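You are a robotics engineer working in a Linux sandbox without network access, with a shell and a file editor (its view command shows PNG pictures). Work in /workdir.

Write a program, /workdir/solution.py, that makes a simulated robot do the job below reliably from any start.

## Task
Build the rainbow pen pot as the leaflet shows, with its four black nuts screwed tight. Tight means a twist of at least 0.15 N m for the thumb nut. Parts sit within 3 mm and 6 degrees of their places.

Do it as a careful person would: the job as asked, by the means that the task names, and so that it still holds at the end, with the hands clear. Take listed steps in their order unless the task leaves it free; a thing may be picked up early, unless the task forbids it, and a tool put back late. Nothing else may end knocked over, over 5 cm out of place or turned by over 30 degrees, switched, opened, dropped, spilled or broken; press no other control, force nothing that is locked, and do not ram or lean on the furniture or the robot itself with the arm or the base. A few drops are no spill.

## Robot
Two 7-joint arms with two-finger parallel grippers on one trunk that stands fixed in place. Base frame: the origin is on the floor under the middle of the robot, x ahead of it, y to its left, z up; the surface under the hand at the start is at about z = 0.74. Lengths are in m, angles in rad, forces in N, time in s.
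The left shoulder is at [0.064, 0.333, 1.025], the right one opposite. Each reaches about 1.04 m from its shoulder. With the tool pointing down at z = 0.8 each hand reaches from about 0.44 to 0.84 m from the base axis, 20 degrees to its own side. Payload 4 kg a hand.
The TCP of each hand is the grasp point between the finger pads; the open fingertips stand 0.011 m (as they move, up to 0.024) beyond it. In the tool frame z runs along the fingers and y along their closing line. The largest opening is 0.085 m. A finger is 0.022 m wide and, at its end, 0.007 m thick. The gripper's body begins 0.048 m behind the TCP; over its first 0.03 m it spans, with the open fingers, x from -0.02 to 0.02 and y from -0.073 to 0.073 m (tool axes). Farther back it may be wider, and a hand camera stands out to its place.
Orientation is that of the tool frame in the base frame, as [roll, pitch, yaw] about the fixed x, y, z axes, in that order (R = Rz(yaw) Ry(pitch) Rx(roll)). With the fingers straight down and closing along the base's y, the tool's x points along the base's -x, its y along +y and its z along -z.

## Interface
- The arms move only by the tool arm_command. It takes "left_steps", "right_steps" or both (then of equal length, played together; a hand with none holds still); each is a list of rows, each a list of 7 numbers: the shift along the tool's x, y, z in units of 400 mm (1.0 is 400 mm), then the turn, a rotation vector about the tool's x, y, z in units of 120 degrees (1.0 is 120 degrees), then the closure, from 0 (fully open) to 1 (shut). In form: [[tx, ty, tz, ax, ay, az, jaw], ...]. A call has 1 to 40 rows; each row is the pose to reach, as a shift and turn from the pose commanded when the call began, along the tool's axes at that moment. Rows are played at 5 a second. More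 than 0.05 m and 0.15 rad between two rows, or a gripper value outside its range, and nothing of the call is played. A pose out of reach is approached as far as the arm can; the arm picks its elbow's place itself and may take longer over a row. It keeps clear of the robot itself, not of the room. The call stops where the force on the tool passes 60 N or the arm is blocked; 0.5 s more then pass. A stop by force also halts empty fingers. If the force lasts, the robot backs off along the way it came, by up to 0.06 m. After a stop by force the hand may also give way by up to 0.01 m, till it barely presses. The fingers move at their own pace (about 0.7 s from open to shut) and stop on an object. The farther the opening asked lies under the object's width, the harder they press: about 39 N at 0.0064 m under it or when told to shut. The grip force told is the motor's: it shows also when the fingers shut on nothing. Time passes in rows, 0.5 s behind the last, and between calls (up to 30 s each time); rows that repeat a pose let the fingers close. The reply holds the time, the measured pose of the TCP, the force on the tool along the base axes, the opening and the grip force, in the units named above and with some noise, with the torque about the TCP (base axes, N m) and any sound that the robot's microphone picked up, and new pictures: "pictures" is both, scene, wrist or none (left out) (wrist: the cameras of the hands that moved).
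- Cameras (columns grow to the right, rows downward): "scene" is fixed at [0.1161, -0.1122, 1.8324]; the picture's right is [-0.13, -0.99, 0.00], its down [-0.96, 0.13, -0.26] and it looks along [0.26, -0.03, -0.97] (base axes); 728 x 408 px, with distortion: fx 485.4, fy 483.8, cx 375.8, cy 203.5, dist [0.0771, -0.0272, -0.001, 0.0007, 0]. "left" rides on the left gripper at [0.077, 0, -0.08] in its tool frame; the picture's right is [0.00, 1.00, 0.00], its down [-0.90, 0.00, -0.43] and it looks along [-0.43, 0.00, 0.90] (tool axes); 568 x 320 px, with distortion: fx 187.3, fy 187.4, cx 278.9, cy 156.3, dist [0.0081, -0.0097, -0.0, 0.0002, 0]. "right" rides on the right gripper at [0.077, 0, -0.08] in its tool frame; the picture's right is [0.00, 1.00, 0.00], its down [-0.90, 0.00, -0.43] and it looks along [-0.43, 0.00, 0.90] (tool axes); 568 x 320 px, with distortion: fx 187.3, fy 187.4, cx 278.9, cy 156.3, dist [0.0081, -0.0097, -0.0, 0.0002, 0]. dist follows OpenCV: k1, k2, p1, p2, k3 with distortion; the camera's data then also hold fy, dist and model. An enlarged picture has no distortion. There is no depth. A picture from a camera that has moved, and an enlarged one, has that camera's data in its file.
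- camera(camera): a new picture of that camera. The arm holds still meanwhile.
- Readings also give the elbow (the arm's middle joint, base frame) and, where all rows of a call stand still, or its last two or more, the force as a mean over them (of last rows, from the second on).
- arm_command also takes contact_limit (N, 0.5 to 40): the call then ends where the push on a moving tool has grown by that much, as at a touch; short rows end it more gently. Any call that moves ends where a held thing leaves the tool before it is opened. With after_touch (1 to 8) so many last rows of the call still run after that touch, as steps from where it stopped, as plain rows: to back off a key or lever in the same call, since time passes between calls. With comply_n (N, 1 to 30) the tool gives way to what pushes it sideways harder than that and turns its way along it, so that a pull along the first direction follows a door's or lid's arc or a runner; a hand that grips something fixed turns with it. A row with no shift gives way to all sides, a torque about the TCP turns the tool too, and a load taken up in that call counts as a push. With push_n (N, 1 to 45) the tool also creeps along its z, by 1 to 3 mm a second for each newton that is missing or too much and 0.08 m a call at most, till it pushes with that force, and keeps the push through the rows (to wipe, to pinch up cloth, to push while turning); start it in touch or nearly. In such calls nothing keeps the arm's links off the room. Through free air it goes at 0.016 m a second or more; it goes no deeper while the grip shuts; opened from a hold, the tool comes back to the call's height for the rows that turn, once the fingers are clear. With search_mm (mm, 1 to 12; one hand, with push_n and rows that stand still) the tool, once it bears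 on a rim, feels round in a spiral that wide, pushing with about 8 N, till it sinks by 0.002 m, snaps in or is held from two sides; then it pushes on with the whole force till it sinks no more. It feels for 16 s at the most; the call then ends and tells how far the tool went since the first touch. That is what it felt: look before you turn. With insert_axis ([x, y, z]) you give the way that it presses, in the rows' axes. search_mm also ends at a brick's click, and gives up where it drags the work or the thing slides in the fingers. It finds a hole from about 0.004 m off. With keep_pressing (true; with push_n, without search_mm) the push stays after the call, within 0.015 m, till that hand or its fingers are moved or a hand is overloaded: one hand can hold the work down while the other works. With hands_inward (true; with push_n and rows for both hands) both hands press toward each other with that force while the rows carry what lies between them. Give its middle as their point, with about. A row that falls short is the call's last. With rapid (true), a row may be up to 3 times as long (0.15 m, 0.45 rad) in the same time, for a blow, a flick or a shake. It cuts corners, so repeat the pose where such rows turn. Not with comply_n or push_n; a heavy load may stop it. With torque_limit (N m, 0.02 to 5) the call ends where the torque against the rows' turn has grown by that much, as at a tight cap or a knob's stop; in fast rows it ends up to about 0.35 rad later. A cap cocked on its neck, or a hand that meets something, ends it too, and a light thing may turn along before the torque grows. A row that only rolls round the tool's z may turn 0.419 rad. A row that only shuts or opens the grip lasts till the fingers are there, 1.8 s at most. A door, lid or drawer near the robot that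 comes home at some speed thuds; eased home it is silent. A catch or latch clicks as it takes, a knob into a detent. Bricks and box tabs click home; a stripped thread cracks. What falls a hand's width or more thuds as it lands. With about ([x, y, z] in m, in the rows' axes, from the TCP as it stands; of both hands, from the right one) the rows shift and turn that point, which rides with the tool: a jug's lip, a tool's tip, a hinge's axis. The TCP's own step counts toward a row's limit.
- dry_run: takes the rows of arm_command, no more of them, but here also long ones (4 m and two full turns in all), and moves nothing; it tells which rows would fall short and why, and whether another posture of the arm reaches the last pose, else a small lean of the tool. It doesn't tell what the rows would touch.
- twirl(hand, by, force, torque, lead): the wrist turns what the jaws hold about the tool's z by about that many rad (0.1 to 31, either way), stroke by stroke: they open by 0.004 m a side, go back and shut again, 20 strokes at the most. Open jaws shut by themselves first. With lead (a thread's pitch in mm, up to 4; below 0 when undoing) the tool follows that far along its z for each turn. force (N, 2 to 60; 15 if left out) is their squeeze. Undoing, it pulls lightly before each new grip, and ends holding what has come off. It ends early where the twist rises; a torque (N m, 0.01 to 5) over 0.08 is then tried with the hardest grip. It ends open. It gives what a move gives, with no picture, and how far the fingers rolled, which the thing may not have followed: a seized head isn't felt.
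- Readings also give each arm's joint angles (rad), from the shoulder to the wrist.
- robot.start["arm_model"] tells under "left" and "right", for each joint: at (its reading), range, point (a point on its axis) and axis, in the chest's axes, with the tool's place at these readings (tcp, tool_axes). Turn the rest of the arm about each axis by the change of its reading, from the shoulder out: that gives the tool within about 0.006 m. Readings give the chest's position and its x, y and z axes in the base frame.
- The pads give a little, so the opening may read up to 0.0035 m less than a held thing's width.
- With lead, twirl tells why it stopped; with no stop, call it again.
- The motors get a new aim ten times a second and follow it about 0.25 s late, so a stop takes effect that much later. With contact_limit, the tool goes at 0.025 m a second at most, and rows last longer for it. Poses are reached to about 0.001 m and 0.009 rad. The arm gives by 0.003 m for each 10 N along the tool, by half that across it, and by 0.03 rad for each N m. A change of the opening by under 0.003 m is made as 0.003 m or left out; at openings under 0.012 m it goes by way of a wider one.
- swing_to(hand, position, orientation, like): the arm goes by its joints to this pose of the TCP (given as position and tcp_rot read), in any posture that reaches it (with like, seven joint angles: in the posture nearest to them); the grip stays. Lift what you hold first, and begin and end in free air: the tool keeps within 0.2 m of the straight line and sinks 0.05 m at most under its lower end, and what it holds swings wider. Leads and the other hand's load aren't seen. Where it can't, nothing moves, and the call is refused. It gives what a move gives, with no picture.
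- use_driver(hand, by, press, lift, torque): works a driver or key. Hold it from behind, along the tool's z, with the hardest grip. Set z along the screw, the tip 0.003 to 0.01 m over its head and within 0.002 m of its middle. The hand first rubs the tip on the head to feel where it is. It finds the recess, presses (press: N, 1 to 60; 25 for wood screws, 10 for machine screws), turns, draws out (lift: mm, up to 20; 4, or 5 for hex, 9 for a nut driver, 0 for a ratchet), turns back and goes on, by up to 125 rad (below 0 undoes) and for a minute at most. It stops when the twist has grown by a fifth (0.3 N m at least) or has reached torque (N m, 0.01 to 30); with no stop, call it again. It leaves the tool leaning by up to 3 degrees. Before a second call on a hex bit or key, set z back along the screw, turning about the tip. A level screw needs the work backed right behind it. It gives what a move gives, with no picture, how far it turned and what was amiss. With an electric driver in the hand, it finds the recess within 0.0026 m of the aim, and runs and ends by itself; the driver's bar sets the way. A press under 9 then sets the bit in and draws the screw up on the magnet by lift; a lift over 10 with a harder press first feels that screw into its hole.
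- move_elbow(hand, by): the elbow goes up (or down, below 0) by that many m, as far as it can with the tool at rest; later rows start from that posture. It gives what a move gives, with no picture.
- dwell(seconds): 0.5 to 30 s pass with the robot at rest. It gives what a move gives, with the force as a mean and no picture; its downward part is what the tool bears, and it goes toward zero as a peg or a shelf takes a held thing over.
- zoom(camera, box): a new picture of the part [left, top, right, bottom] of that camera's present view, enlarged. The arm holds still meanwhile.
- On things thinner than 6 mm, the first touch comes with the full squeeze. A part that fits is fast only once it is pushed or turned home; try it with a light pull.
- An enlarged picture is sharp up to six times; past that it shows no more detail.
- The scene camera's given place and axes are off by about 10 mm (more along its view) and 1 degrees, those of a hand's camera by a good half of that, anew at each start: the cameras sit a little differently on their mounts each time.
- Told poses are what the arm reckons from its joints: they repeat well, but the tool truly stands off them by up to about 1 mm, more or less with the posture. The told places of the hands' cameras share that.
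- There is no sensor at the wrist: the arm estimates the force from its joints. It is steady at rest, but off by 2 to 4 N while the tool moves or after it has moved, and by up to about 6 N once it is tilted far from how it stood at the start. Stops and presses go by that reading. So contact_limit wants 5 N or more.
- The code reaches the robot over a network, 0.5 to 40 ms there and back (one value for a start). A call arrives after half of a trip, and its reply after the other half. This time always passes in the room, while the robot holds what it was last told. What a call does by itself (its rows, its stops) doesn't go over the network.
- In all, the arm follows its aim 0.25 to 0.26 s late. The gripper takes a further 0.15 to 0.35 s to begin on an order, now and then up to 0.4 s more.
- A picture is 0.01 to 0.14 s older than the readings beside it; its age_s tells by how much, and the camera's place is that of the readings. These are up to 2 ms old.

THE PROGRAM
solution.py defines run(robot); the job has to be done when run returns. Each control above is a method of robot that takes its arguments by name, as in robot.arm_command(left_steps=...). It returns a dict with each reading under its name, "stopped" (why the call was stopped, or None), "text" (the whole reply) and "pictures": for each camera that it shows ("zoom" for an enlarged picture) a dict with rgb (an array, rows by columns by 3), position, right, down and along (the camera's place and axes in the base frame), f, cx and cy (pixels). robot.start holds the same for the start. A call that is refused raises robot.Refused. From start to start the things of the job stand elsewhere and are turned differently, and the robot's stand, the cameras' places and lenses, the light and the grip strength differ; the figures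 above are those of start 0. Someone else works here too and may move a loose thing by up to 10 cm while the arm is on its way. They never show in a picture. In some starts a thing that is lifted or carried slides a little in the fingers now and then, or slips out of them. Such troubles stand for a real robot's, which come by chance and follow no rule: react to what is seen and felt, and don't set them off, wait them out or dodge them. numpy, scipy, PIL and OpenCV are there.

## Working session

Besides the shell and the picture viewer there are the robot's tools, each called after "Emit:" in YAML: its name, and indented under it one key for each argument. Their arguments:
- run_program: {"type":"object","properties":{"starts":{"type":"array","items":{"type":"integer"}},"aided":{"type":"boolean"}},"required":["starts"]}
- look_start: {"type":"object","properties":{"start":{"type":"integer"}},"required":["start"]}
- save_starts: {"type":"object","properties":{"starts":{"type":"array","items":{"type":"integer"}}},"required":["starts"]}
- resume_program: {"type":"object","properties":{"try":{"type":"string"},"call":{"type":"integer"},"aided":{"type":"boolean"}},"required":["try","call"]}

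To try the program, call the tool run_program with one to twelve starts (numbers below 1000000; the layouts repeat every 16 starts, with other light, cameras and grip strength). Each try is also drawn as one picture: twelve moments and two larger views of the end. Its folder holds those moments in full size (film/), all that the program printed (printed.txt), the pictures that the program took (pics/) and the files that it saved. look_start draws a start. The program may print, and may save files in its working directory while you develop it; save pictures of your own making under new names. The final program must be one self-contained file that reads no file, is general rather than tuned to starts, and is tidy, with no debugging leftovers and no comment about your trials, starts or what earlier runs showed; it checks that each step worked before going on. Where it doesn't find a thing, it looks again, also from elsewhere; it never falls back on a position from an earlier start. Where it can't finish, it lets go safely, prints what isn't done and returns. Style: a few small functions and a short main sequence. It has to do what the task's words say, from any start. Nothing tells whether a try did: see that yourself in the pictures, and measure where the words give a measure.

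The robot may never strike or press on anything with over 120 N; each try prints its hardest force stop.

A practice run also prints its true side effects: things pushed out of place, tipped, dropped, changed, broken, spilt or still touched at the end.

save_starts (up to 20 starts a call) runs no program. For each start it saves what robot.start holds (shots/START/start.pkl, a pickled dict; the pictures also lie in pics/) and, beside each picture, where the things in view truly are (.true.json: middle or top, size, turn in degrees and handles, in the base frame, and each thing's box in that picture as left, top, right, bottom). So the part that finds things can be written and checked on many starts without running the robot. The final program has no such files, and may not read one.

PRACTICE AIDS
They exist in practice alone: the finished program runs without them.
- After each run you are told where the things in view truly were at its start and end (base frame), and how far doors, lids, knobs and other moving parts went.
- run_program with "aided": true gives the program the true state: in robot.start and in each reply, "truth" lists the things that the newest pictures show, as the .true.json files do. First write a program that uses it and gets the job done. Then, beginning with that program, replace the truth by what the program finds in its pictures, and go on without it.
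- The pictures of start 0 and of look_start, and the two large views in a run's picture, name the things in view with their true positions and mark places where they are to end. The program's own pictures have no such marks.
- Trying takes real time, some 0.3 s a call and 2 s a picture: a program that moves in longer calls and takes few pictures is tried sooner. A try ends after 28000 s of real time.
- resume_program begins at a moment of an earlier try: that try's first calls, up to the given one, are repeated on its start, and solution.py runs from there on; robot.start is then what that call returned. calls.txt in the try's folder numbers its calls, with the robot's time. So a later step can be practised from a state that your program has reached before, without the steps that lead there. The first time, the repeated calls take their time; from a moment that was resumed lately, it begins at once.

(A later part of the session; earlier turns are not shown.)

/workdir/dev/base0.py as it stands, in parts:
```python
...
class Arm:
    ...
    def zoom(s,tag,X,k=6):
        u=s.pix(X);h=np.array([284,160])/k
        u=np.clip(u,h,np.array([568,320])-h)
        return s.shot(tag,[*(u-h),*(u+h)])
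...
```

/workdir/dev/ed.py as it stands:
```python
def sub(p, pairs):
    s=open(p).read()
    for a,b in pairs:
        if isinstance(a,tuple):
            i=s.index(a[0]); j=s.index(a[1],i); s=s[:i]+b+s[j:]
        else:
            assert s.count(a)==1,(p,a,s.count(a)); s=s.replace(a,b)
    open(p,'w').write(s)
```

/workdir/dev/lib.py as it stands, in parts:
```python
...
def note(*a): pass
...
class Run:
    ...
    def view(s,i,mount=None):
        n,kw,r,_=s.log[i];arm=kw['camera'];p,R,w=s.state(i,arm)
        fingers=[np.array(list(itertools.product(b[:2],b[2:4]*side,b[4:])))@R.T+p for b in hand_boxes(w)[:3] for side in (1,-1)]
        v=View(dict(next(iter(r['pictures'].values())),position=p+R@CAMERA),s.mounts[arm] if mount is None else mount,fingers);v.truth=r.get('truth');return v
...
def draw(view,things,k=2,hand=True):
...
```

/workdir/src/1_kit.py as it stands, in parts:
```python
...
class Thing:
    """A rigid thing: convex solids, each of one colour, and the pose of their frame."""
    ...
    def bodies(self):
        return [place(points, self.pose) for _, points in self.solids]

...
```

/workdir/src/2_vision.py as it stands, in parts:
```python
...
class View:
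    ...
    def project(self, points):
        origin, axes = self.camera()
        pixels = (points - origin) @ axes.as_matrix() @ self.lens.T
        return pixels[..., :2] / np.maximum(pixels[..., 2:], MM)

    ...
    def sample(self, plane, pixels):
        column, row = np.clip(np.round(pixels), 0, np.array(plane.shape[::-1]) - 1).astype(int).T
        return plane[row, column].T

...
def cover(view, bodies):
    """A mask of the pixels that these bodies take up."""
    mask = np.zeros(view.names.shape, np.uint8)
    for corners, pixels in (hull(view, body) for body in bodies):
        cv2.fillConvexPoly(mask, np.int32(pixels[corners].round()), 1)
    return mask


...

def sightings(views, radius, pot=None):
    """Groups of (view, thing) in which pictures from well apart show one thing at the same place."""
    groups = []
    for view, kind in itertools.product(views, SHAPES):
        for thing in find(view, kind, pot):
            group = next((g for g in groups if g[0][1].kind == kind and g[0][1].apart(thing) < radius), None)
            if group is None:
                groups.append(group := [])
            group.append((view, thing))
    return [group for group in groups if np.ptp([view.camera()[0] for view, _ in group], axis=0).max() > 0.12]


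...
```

```bash
cd /workdir && cat dev/d1.py; for b in 021 023 025; do python3 dev/d1.py $b | grep -v "lifts" | cut -c1-170; done
```

```text
import sys; sys.path.insert(0,'/workdir/dev')
from lib import *
for d in sorted(glob.glob(f'runs/{sys.argv[1]}_start*')):
    r=Run(d[5:]);st={};lifts=0
    for i,(n,kw,rep,who) in enumerate(r.log):
        if 'right_position' not in rep: continue
        for a in('left','right'):
            w=rep[a+'_grip_width'];p=np.array(rep[a+'_position']);jaw=kw[a+'_steps'][-1][6] if a+'_steps' in kw else st.get(a,(0,0,0,0,0))[2]
            if n=='twirl': jaw=0
            o=st.get(a);t0=o[4] if o else 0
            if o and jaw==1 and o[2]!=1: t0=rep['time'];lifts+=w>.005
            if o and jaw==1 and o[2]==1 and o[0]>.008 and w<o[0]-.003:
                print(d[5:],i,a,n,who[-30:],'w %.1f>%.1f'%(o[0]*1000,w*1000),o[1].round(3),p.round(3),'held %.1f-%.1f s'%(o[3]-t0,rep['time']-t0),'lift#',lifts,(rep['stopped'] or '')[:40],[l for l in rep.get('text','').split('\n') if 'sound' in l or 'heard' in l])
            st[a]=(w,p,jaw,rep['time'],t0)
    print(d[5:],'lifts',lifts,'grip force',np.median([e[2]['right_grasp_force'] for e in r.log if e[2].get('right_grasp_force',0)>10]))
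021_start33 234 right arm_command add/take/lift/move w 18.0>0.0 [0.524 0.146 0.766] [0.524 0.146 0.913] held 0.0-1.4 s lift# 12 stopped in row 4 (right hand): the held  [
021_start34 96 left arm_command add/take/lift/move w 18.1>0.0 [0.63  0.137 0.766] [0.629 0.137 0.914] held 0.0-1.3 s lift# 5 stopped in row 4 (left hand): the held t []
021_start36 148 right arm_command read_on/locate_pot/travel/move w 20.4>0.0 [0.322 0.096 0.914] [ 0.453 -0.22   0.914] held 2.1-4.3 s lift# 8 stopped in row 9 (right hand
021_start37 53 left arm_command add/put_down/travel/move w 18.0>0.0 [0.545 0.238 0.916] [0.48  0.182 0.916] held 1.5-2.6 s lift# 2 stopped in row 3 (left hand): the held 
021_start37 501 right arm_command add/put_down/travel/move w 25.6>0.0 [ 0.354 -0.155  0.915] [0.313 0.002 0.914] held 3.7-6.4 s lift# 28 stopped in row 8 (right hand): th
021_start41 147 right arm_command add/put_down/travel/move w 17.9>0.0 [ 0.573 -0.2    0.914] [ 0.594 -0.264  0.915] held 2.1-3.8 s lift# 6 stopped in row 6 (right hand): 
021_start41 193 right arm_command add/put_down/lower/move w 17.9>0.0 [ 0.58  -0.32   0.915] [ 0.58  -0.32   0.808] held 5.7-10.3 s lift# 7 stopped in row 3 (right hand): 
021_start41 308 right arm_command read_on/locate_pot/travel/move w 20.9>0.0 [0.282 0.069 0.915] [ 0.394 -0.093  0.914] held 2.1-3.7 s lift# 13 stopped in row 6 (right han
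023_start100 130 right arm_command add/thread_on/carry/move w 18.0>0.0 [ 0.453 -0.399  0.802] [ 0.617 -0.296  0.802] held 1.0-2.9 s lift# 6 stopped in row 7 (right hand):
023_start100 293 right arm_command thread_on/carry/lift/move w 18.0>0.0 [ 0.453 -0.114  0.803] [ 0.452 -0.115  0.907] held 0.9-2.0 s lift# 14 stopped in row 3 (right hand
023_start101 344 right arm_command add/thread_on/carry/move w 18.0>0.0 [ 0.44  -0.319  0.802] [ 0.398 -0.337  0.802] held 0.8-2.1 s lift# 19 stopped in row 4 (right hand)
023_start101 401 right arm_command add/thread_on/carry/move w 25.2>0.0 [ 0.591 -0.207  0.802] [ 0.508 -0.244  0.802] held 0.8-2.2 s lift# 21 stopped in row 5 (right hand)
023_start103 233 right arm_command add/thread_on/carry/move w 20.5>0.0 [0.57  0.052 0.803] [ 0.431 -0.208  0.802] held 1.0-3.4 s lift# 10 stopped in row 9 (right hand): t
023_start110 264 left arm_command add/put_down/carry/move w 18.1>0.0 [0.65  0.036 0.802] [0.54  0.04  0.802] held 0.9-2.5 s lift# 14 stopped in row 4 (left hand): the hel
023_start97 128 right arm_command thread_on/carry/travel/move w 18.0>0.0 [ 0.486 -0.403  0.906] [ 0.534 -0.285  0.906] held 4.9-6.8 s lift# 6 stopped in row 7 (right hand
023_start98 157 right arm_command thread_on/carry/lift/move w 18.0>0.0 [ 0.628 -0.571  0.803] [ 0.628 -0.572  0.848] held 0.9-1.7 s lift# 8 stopped in row 2 (right hand):
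025_start135 345 right arm_command add/thread_on/carry/move w 18.1>0.0 [ 0.717 -0.423  0.803] [ 0.558 -0.427  0.802] held 1.0-2.5 s lift# 18 stopped in row 5 (right hand)
```

View /workdir/runs/029_start138/film.png

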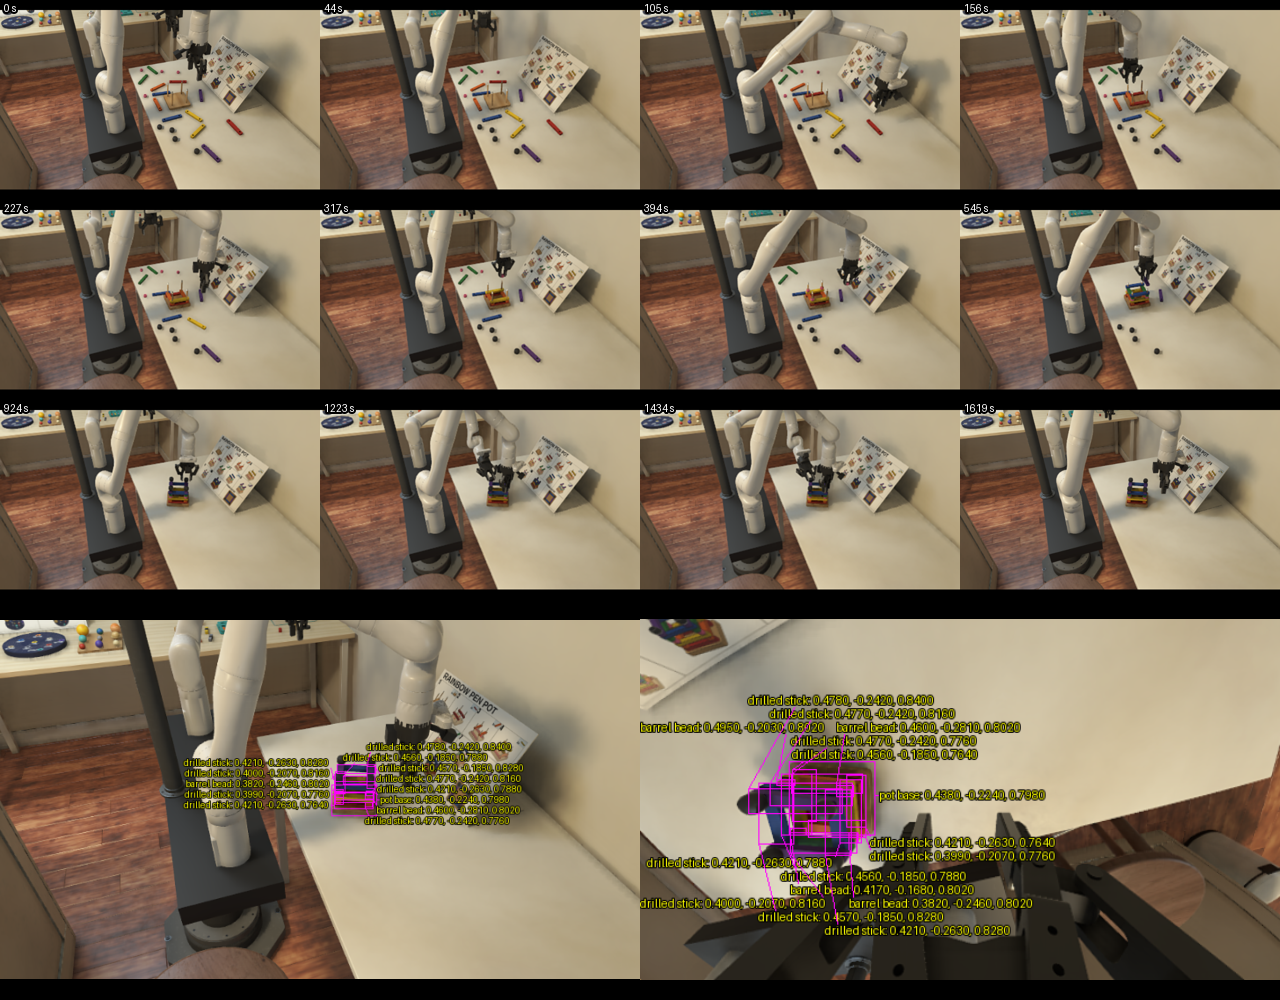

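```bash
cd /workdir && ls start0/pics v | head -60; python3 - <<'E'
import cv2
a=cv2.imread('start0/pics/000_scene.png');print(a.shape)
cv2.imwrite('v/z.png',cv2.resize(a,None,fx=2,fy=2,interpolation=cv2.INTER_CUBIC))
E
```

```text
start0/pics:
000_left.json
000_left.png
000_right.json
000_right.png
000_scene.json
000_scene.png

v:
a.png
s0.png
s1.png
s2.png
s3.png
y.png
z.png
(408, 728, 3)
```

View /workdir/v/z.png

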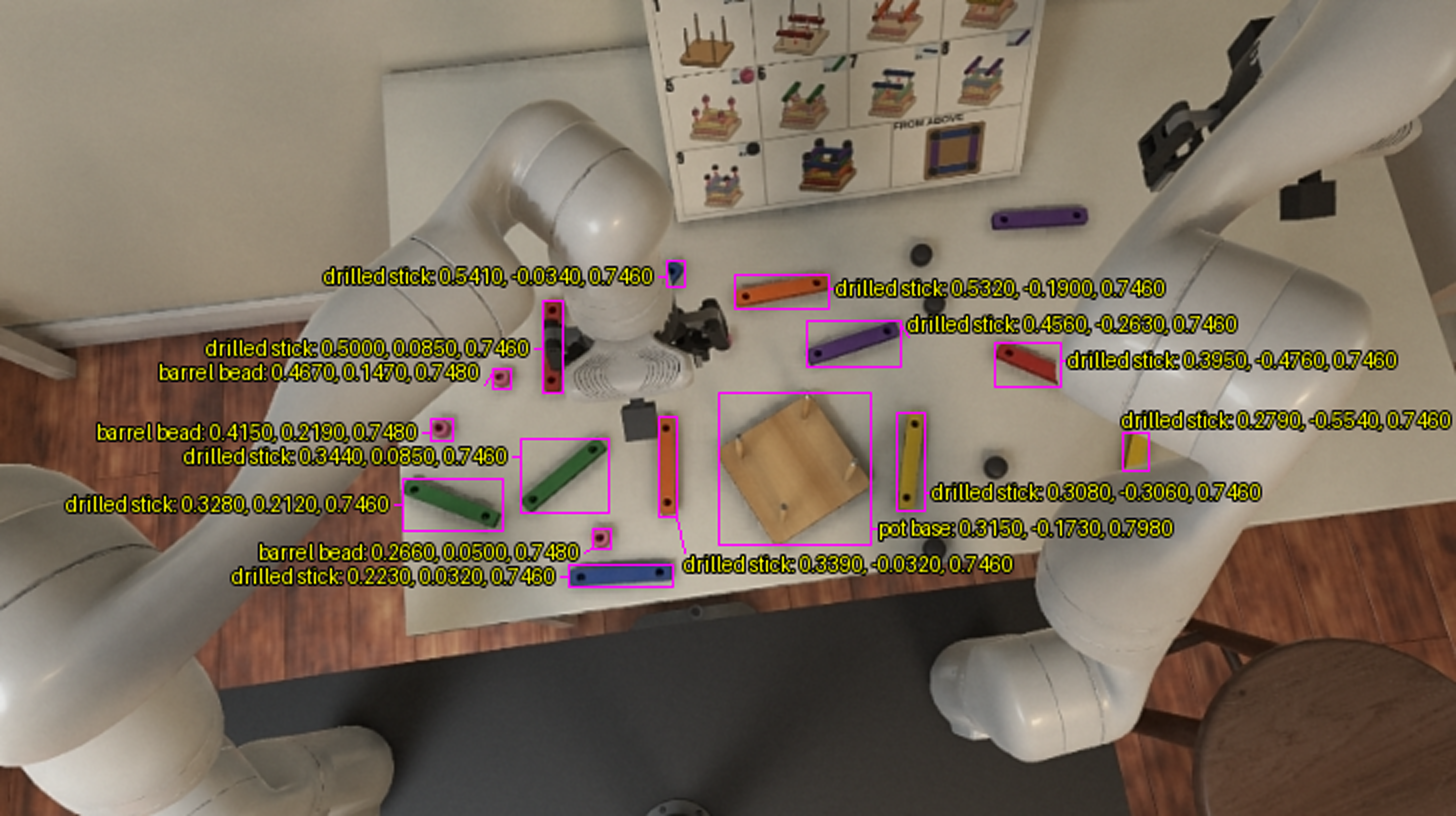

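```bash
cd /workdir && ls runs | head -30; ls runs/001*/pics runs/002*/pics 2>/dev/null | head -60
```

```text
002_start15
003_start15
004_start15
005_start15
006_start15
007_start15
008_start15
010_start1
010_start12
010_start3
010_start7
011_start7
013_start4
014_start4
015_start4
016_start4
017_start7
018_start16
019_start16
020_start4
021_start32
021_start33
021_start34
021_start35
021_start36
021_start37
021_start38
021_start39
021_start40
021_start41
runs/002_start15/pics:
000_left.json
000_left.png
000_right.json
000_right.png
000_scene.json
000_scene.png
001_zoom.json
001_zoom.png
002_zoom.json
002_zoom.png
003_zoom.json
003_zoom.png
004_zoom.json
004_zoom.png
005_zoom.json
005_zoom.png
006_zoom.json
006_zoom.png
```

```bash
cd /workdir && cat dev/mont.py | head -20; python3 - <<'E'
import cv2,glob,numpy as np
fs=sorted(glob.glob('runs/002_start15/pics/*zoom.png'))
ims=[cv2.imread(f) for f in fs];print([i.shape for i in ims])
ims=[cv2.resize(i,(728,408)) for i in ims]
cv2.imwrite('v/z.png',np.vstack([np.hstack(ims[i:i+2]) for i in range(0,6,2)]))
E
```

```text
import cv2,glob,numpy as np,sys
def mont(fs,out,cols=3,w=568):
    ims=[cv2.imread(x) if isinstance(x,str) else x for x in fs]
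    h=int(w*320/568)
    ims=[cv2.resize(i,(w,h),interpolation=cv2.INTER_AREA) for i in ims]
    while len(ims)%cols: ims.append(ims[0]*0)
    cv2.imwrite(out,np.vstack([np.hstack(ims[i:i+cols]) for i in range(0,len(ims),cols)]))
if __name__=='__main__':
    fs=[]
    for a in sys.argv[3:]: fs+=sorted(glob.glob(a))
    print(len(fs));mont(fs,'v/z.png',int(sys.argv[1]),int(sys.argv[2]))
[(409, 728, 3), (409, 728, 3), (409, 728, 3), (409, 728, 3), (409, 728, 3), (409, 728, 3)]
```

View /workdir/v/z.png

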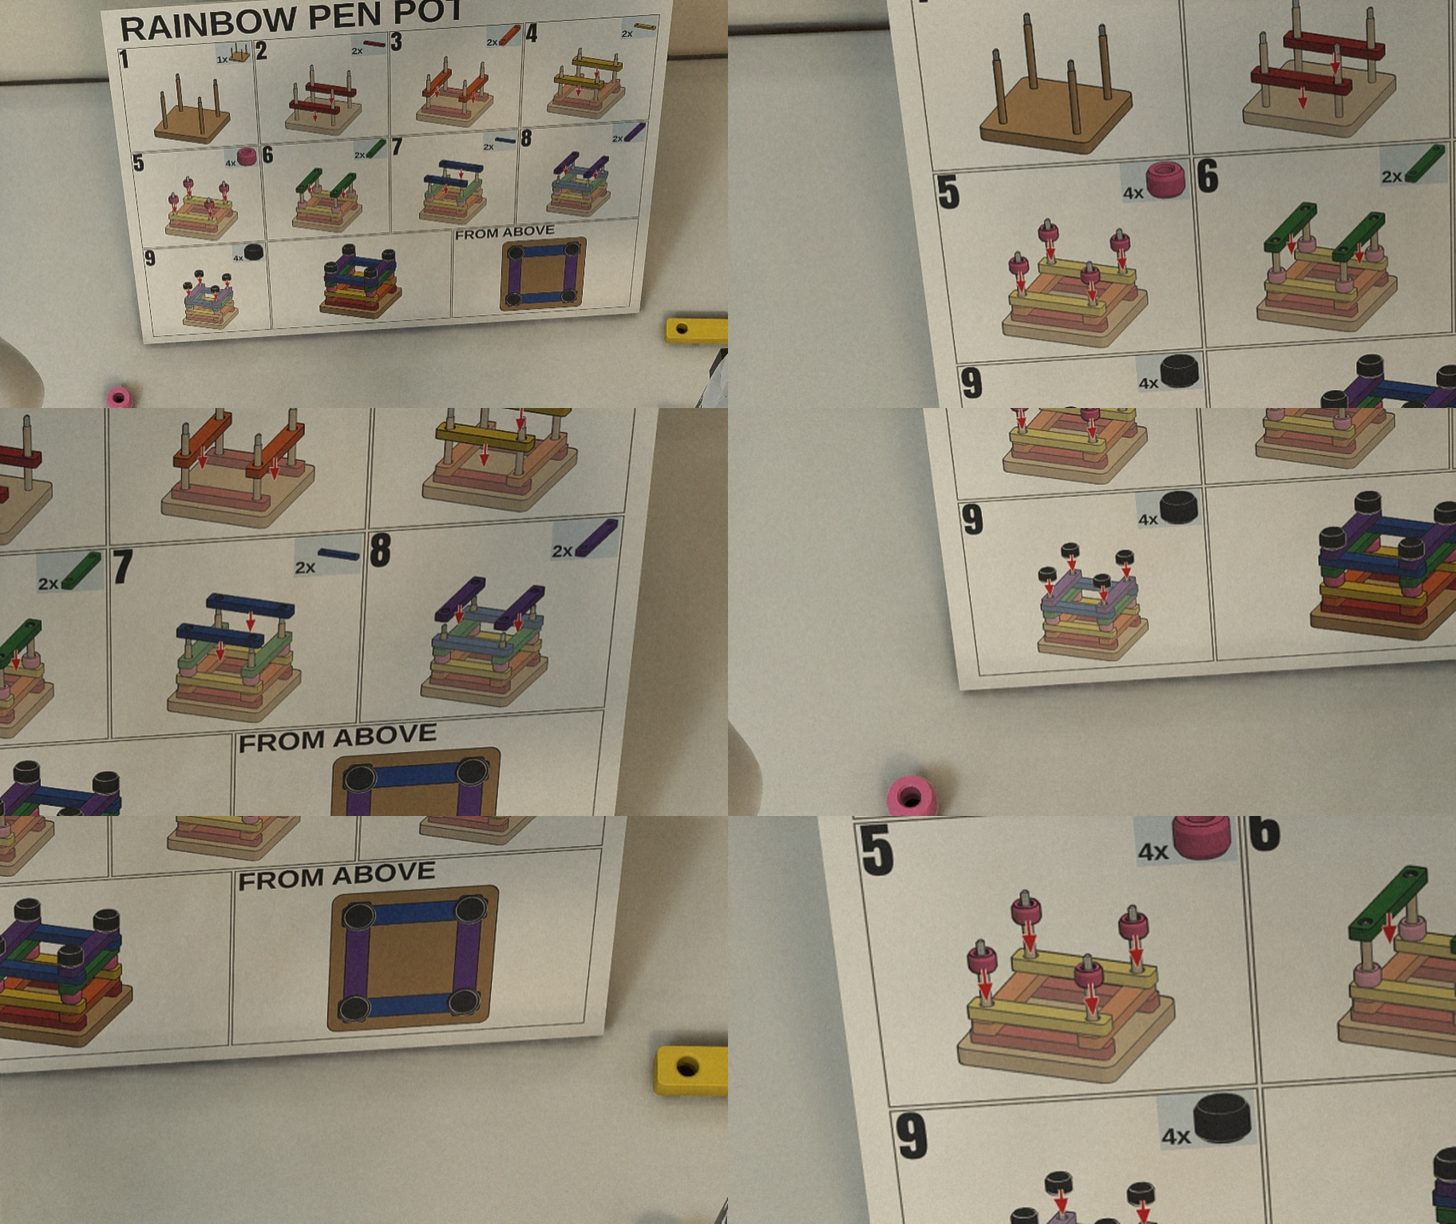

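```bash
cd /workdir && cat dev/x2.py; for d in 023_start97 024_start112 024_start113 024_start114 024_start115 024_start116 024_start117 024_start118; do echo "== $d"; grep -nE "FORCED|GONE|EMPTY|SURVEY|DROP" runs/$d/notes.txt | cut -c1-130 | head -8; cat runs/$d/printed.txt | head -2; done
```

```text
# forced drops near the pot (dev only)
def tighten_nuts(table):
    locate_pot(table); note("DONE")
FORCE = {}
_add, _Table = add, Table
def add(table, kind, slots):
    if not FORCE:
        rng = np.random.default_rng(int(table.pot.pose[0] * 1e7))
        FORCE.update(rng=rng, first=int(rng.choice(FIRST)), n=0, left=NDROPS)
        inner = REC.r
        class Dropper:
            def __getattr__(s, name): return getattr(inner, name)
            def arm_command(s, **kw):
                who = '/'.join(x.name for x in traceback.extract_stack()[-6:-2])
                if FORCE.get('where') and who.endswith(FORCE['where']) and 'right_steps' in kw:
                    rows = kw['right_steps']
                    if len(rows) < 20:
                        j = max(0, len(rows) - 2 - FORCE['back'])
                        rows = [list(r) for r in rows] + [list(rows[-1]) for _ in range(7)]
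                        for r in rows[j:j + 3]: r[6] = 1 - (table.right.width + 0.005) / 0.085
                        kw = dict(kw, right_steps=rows); note("FORCED", FORCE['where'], FORCE['back']); FORCE['where'] = None
                return inner.arm_command(**kw)
        REC.r = Dropper()
    rng = FORCE['rng']
    if FORCE['n'] >= FORCE['first']:
        if FORCE['left'] == 0: raise Unfinished("enough")
        FORCE['left'] -= 1
        FORCE['where'], FORCE['back'] = ('thread_on/move', 0) if rng.random() < 0.2 else ('carry/travel/move', int(rng.choice(BACK)))
    FORCE['n'] += 1
    try:
        return _add(table, kind, slots)
    except Unfinished:
        arm = table.right
        for h in (-2.0, -0.7, 0.6, 1.9):
            arm.travel(np.r_[table.pot.pose[:2] + 0.02 * unit(h), 0.95, h, 0, 0], opening=0.085)
            arm.look(table.pot.pose[:3] + 0.12 * np.array([[1, 1, 0], [1, -1, 0], [-1, -1, 0], [-1, 1, 0]]))
            keep("photo", kind=kind, pot=(table.pot.pose, table.pot.solids), mount=arm.mount)
        raise
FIRST, NDROPS, BACK = [0, 1, 2, 3, 4, 5, 6, 6, 7, 8, 9, 10, 11, 12, 13, 14, 16, 16], 4, [0, 0, 1, 1, 2, 3, 4]
== 023_start97
3:[29 47s] SURVEY bebebebeblblgrgrnunununuororpupurereyeye 20 [0.5391, -0.2417, 0.749, 0.0, 0.0, 3.016] 722
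51:[138 257s] GONE yellow
52:[166 297s] SURVEY bebebebeblblgrgrnunununupupuye 15 [0.5379, -0.2415, 0.749, 0.0, 0.0, 3.0185] 722
61:[212 373s] SURVEY bebebebeblblgrgrnunununupupu 14 [0.5381, -0.2413, 0.749, 0.0, 0.0, 3.0154] 722
62:[240 420s] SURVEY bebebebeblblgrgrnunununupupu 14 [0.5381, -0.2413, 0.749, 0.0, 0.0, 3.0154] 722
63:[269 470s] SURVEY bebebebeblblgrgrnunununupupu 14 [0.5381, -0.2413, 0.749, 0.0, 0.0, 3.0154] 722
Not done: no yellow part could be found and taken
wall 598 cpu 69
== 024_start112
3:[29 45s] SURVEY bebebebeblblgrgrnununuororpupurereyeye 19 [0.3154, -0.1731, 0.749, 0.0, 0.0, 2.0045] 722
40:[110 184s] FORCED carry/travel/move 1
47:[122 203s] GONE yellow
48:[150 243s] SURVEY bebebebeblblgrgrnununupupuye 14 [0.3145, -0.1742, 0.749, 0.0, 0.0, 2.0116] 722
62:[211 353s] SURVEY bebebebeblblgrgrnununupupu 13 [0.3159, -0.1735, 0.749, 0.0, 0.0, 2.0096] 722
63:[239 397s] SURVEY bebebebeblblgrgrnununupupu 13 [0.3159, -0.1735, 0.749, 0.0, 0.0, 2.0096] 722
64:[267 443s] SURVEY bebebebeblblgrgrnunununupupu 14 [0.3159, -0.1735, 0.749, 0.0, 0.0, 2.0096] 722
Not done: no yellow part could be found and taken
wall 529 cpu 49
== 024_start113
3:[29 47s] SURVEY bebebebeblblgrgrnunununuororpupurereyeye 20 [0.5414, -0.2437, 0.749, 0.0, 0.0, 3.0202] 722
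41:[111 208s] EMPTY orange
42:[139 249s] SURVEY bebebebeblblgrgrnunununuorpupuyeye 17 [0.5419, -0.2427, 0.749, 0.0, 0.0, 3.0212] 722
57:[168 305s] FORCED thread_on/move 0
65:[183 331s] FORCED carry/travel/move 4
72:[195 344s] GONE yellow
73:[223 383s] SURVEY bebebebeblblgrgrnunununupupuyeye 16 [0.5398, -0.2417, 0.749, 0.0, 0.0, 3.0239] 722
86:[249 432s] FORCED carry/travel/move 1
Not done: enough
wall 645 cpu 57
== 024_start114
3:[29 44s] SURVEY bebebebeblblgrgrnunununuororpupurereyeye 20 [0.3587, -0.2206, 0.749, 0.0, 0.0, 1.087] 722
49:[137 242s] EMPTY yellow
50:[165 282s] SURVEY bebebebeblblgrgrnunununupupuyeye 16 [0.3578, -0.2194, 0.749, 0.0, 0.0, 1.0938] 722
87:[247 416s] FORCED carry/travel/move 3
94:[259 431s] GONE bead
95:[287 472s] SURVEY beblblgrgrnunununupupu 11 [0.3584, -0.2186, 0.749, 0.0, 0.0, 1.088] 722
104:[334 544s] SURVEY blblgrgrnunununupupu 10 [0.3601, -0.2191, 0.749, 0.0, 0.0, 1.0795] 722
105:[362 588s] SURVEY blblgrgrnunununupupu 10 [0.3601, -0.2191, 0.749, 0.0, 0.0, 1.0795] 722
Not done: no bead part could be found and taken
wall 736 cpu 59
== 024_start115
3:[29 46s] SURVEY bebebebeblblgrgrnunununuororpupurereyeye 20 [0.3878, -0.1751, 0.749, 0.0, 0.0, 3.1269] 722
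26:[75 134s] EMPTY orange
27:[103 173s] SURVEY bebebebeblblgrgrnunununuororpupuyeye 18 [0.3874, -0.1759, 0.749, 0.0, 0.0, 3.126] 722
57:[168 277s] EMPTY yellow
58:[197 319s] SURVEY bebebebeblblgrgrnunununupupuye 15 [0.3878, -0.1756, 0.749, 0.0, 0.0, 3.1338] 722
109:[306 482s] GONE green
110:[334 521s] SURVEY blblgrgrnunununupupu 10 [0.3893, -0.1753, 0.749, 0.0, 0.0, 3.1126] 722
136:[393 615s] EMPTY blue
Not done: the pot could not be made out
wall 870 cpu 70
== 024_start116
3:[29 45s] SURVEY bebebebeblblgrgrnunununuororpupurereyeye 20 [0.4553, -0.23, 0.749, 0.0, 0.0, 3.1402] 722
119:[272 442s] EMPTY blue
120:[300 484s] SURVEY blblnunununupupu 8 [0.4587, -0.2311, 0.749, 0.0, 0.0, 3.1484] 722
165:[400 646s] FORCED carry/travel/move 4
172:[412 662s] GONE nut
173:[440 702s] SURVEY nununu 3 [0.4585, -0.2305, 0.749, 0.0, 0.0, 3.1465] 722
192:[473 805s] EMPTY nut
193:[501 845s] SURVEY nununu 3 [0.4599, -0.2326, 0.749, 0.0, 0.0, 3.1095] 722
Not done: no nut part could be found and taken
wall 2122 cpu 113
== 024_start117
3:[29 47s] SURVEY bebebebeblblgrgrnunununuororpupurereyeye 20 [0.3512, -0.1556, 0.749, 0.0, 0.0, 0.0617] 722
Not done: no red part could be found and taken
wall 242 cpu 30
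== 024_start118
3:[30 49s] SURVEY bebebebeblblgrgrnunununuororpupurereyeye 20 [0.3657, -0.1205, 0.749, 0.0, 0.0, 2.4328] 722
48:[127 221s] FORCED carry/travel/move 1
55:[139 236s] GONE yellow
56:[167 275s] SURVEY bebebebeblblgrgrnunununupupuyeye 16 [0.3642, -0.121, 0.749, 0.0, 0.0, 2.4389] 722
77:[217 374s] FORCED carry/travel/move 2
84:[229 389s] GONE yellow
85:[258 432s] SURVEY bebebebeblblgrgrnunununupupuye 15 [0.3645, -0.1208, 0.749, 0.0, 0.0, 2.4403] 722
99:[283 478s] EMPTY bead
Not done: enough
wall 839 cpu 75
```

```bash
cd /workdir && cat dev/ph.py; python3 - <<'E'
import sys; sys.path.insert(0,'/workdir/dev')
from lib import *
ims=[]
for d in sorted(glob.glob('runs/024*')):
    r=Run(d[5:])
    ph=[(i,k) for t,i,k in r.kept if t=='photo']
    if ph: print(d,[i for i,k in ph],ph[0][1]['kind'])
    if d[-3:] in('112','115','114','116','120','121','122','123','124'):
        for i,k in ph[:4:2]:
            im=cv2.resize(draw(r.view(i),[],1,False),(500,282));cv2.putText(im,d[-3:]+' '+k['kind'],(4,20),0,.6,(0,0,255),2);ims.append(im)
r=Run('023_start97')
for i in [i for t,i,k in r.kept if t in('pot','new') and 128<i<140][:2]:
    im=cv2.resize(draw(r.view(i),[],1,False),(500,282));cv2.putText(im,'97',(4,20),0,.6,(0,0,255),2);ims.append(im)
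ims+=[ims[0]*0]*(-len(ims)%4)
cv2.imwrite('v/z.png',np.vstack([np.hstack(ims[i:i+4]) for i in range(0,len(ims),4)]))
E
```

```text
import sys; sys.path.insert(0,'/workdir/dev')
from lib import *
rows=[]
for n in sys.argv[1:]:
    r=Run(n);ims=[]
    for t,i,d in r.kept:
        if t=='photo':
            v=r.view(i);im=draw(v,[],1,False);ims.append(cv2.resize(im,(480,270)))
    rows.append(np.hstack(ims[:3]))
cv2.imwrite('v/z.png',np.vstack(rows))
runs/024_start112 [270, 272, 274, 276] yellow
runs/024_start114 [393, 395, 397, 399] bead
runs/024_start115 [485, 487, 489, 491] purple
runs/024_start116 [891, 893, 895, 897] nut
runs/024_start117 [102, 104, 106, 108] red
runs/024_start122 [58, 60, 62, 64] red
```

View /workdir/v/z.png

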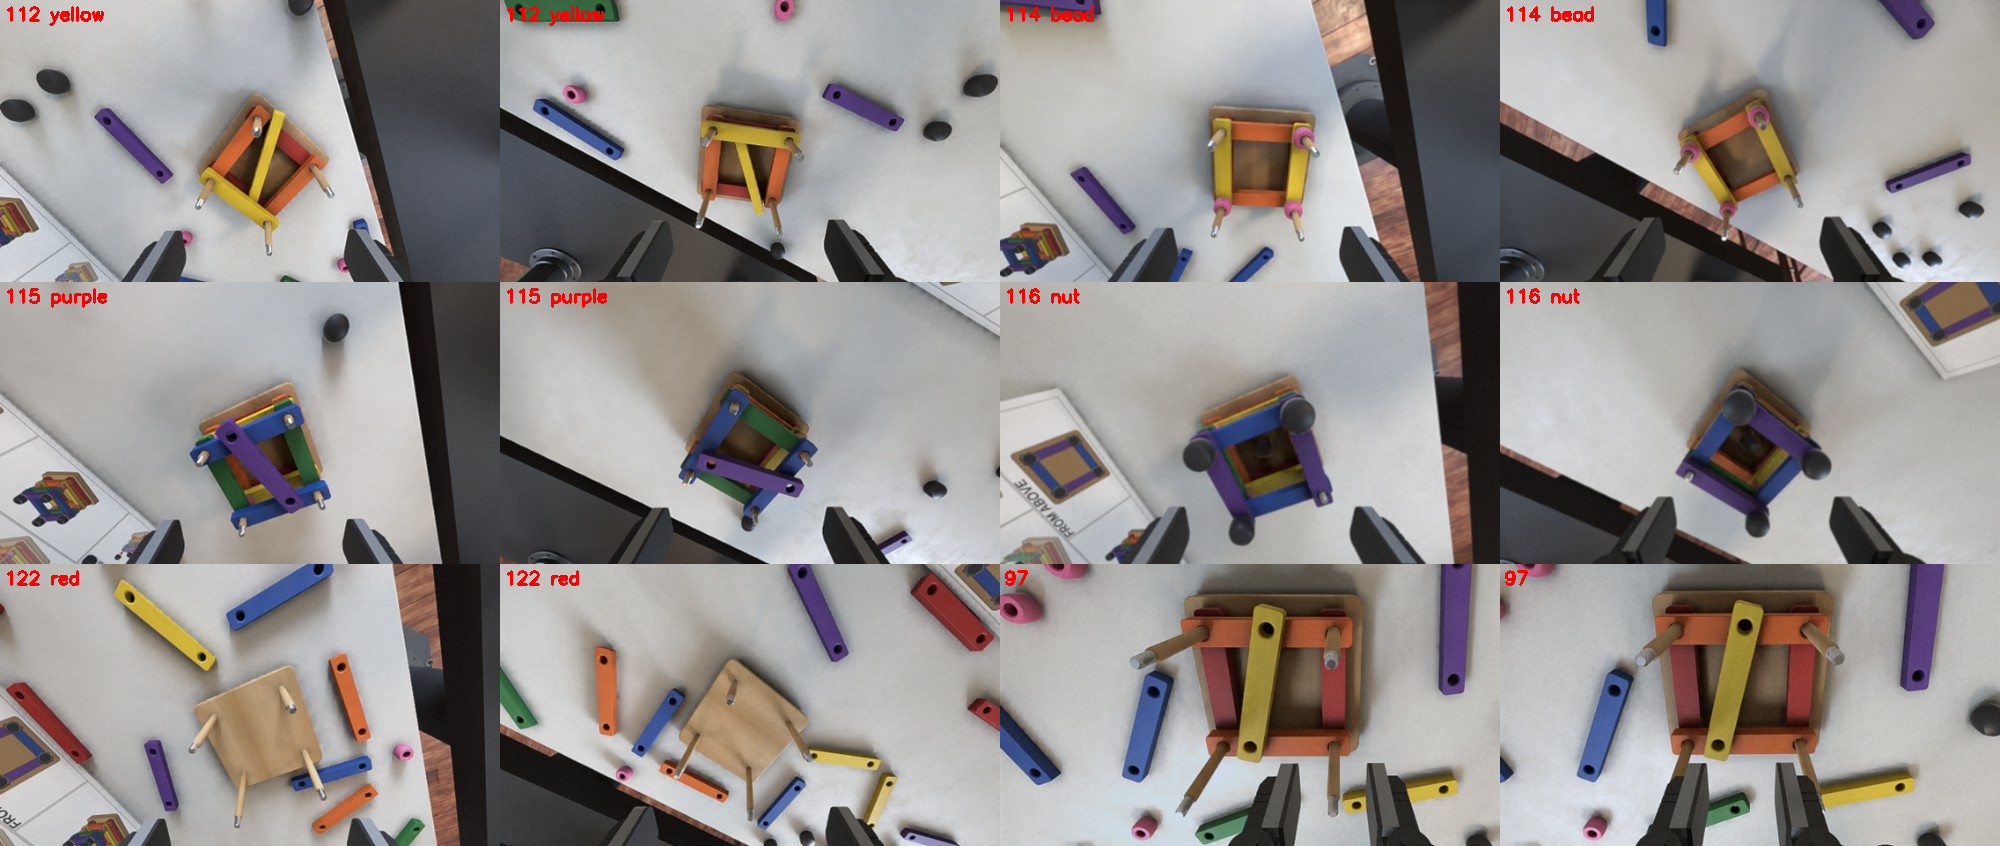

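```bash
cd /workdir && rm -rf src_v5 && cp -r src src_v5 && python3 - <<'E'
import sys; sys.path.insert(0,'dev')
from ed import sub
sub('src/2_vision.py',[('def sightings(views, radius, pot=None):','''def fallen(views, pot, kind, others):
    """Places along a part that lies on the pot, found where all pictures show more of its colour than is known."""
    known = [body for thing in others + [pot] for body, name in zip(thing.bodies(), thing.kinds()) if name == kind]
    points = pot.pose[:3] + np.mgrid[-0.12:0.12:0.002, -0.12:0.12:0.002, 0:0.13:0.002].reshape(3, -1).T
    for view in views:
        points = points[view.sample((view.names == kind) > cv2.dilate(cover(view, known), np.ones((7, 7))), view.project(points))]
    note("carved", len(points))
    if len(points) < 300 or kind == "nut":
        return []
    middle = np.median(points, axis=0)
    axis = np.linalg.svd(points - middle, full_matrices=False)[2][0]
    parts = []
    for shift in [0] if kind == "bead" else [0, -0.012, 0.012, -0.024, 0.024]:
        parts.append(Thing(kind, 0, 0, np.arctan2(axis[1], axis[0])))
        parts[-1].pose[:3] = middle + shift * axis
    return parts


def sightings(views, radius, pot=None):''')])
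E
cat > dev/fa.py <<'E'
import sys; sys.path.insert(0,'/workdir/dev')
from lib import *
import lib
lib.note=lambda *a: print(*a)
ims=[]
for n,kinds in (('024_start112',['yellow','orange','red']),('024_start115',['purple','blue','green','bead','yellow','orange','red']),('024_start114',['bead','yellow','orange','red']),('024_start122',['red','orange','yellow']),('024_start117',['red','orange','yellow'])):
    r=Run(n);ph=[(i,k) for t,i,k in r.kept if t=='photo']
    pot=Thing('wood',0,0,0);pot.pose=ph[0][1]['pot'][0].copy();pot.solids=ph[0][1]['pot'][1]
    loose=[]
    for kd,p in [k for t,i,k in r.kept if t=='survey'][-1]['loose']:
        loose.append(Thing(kd,*p[[0,1,5]]))
    views=[r.view(i) for i,k in ph]
    for kind in kinds:
        t0=time.time();parts=fallen(views,pot,kind,loose);print(n,kind,parts and parts[0].pose,'%.2fs'%(time.time()-t0))
        if parts:
            print([(o['centre'],o['yaw'],o['tilt']) for o in views[0].truth if np.linalg.norm(np.array(o['centre'])-parts[0].pose[:3])<.025])
            ims+=[cv2.resize(draw(v,parts[:1],2,False),(500,282)) for v in views]
cv2.imwrite('v/z.png',np.vstack([np.hstack(ims[i:i+4]) for i in range(0,len(ims),4)]))
E
python3 dev/fa.py
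```

```text
carved 4708
024_start112 yellow [ 0.3059 -0.1875  0.783   0.      0.      0.8451] 0.17s
[([0.315, -0.173, 0.798], -155.0, 0), ([0.306, -0.187, 0.779], 49.0, 90)]
carved 54
024_start112 orange [] 0.05s
carved 0
024_start112 red [] 0.05s
carved 6204
024_start115 purple [ 0.3857 -0.1829  0.839   0.      0.     -1.3096] 0.09s
[]
carved 0
024_start115 blue [] 0.05s
carved 0
024_start115 green [] 0.05s
carved 0
024_start115 bead [] 0.05s
carved 1
024_start115 yellow [] 0.04s
carved 0
024_start115 orange [] 0.04s
carved 0
024_start115 red [] 0.04s
carved 0
024_start114 bead [] 0.05s
carved 0
024_start114 yellow [] 0.04s
carved 239
024_start114 orange [] 0.05s
carved 0
024_start114 red [] 0.05s
carved 0
024_start122 red [] 0.05s
carved 0
024_start122 orange [] 0.05s
carved 0
024_start122 yellow [] 0.05s
carved 0
024_start117 red [] 0.05s
carved 536
024_start117 orange [ 0.2488 -0.2407  0.767   0.      0.      0.381 ] 0.04s
[]
carved 0
024_start117 yellow [] 0.04s
```

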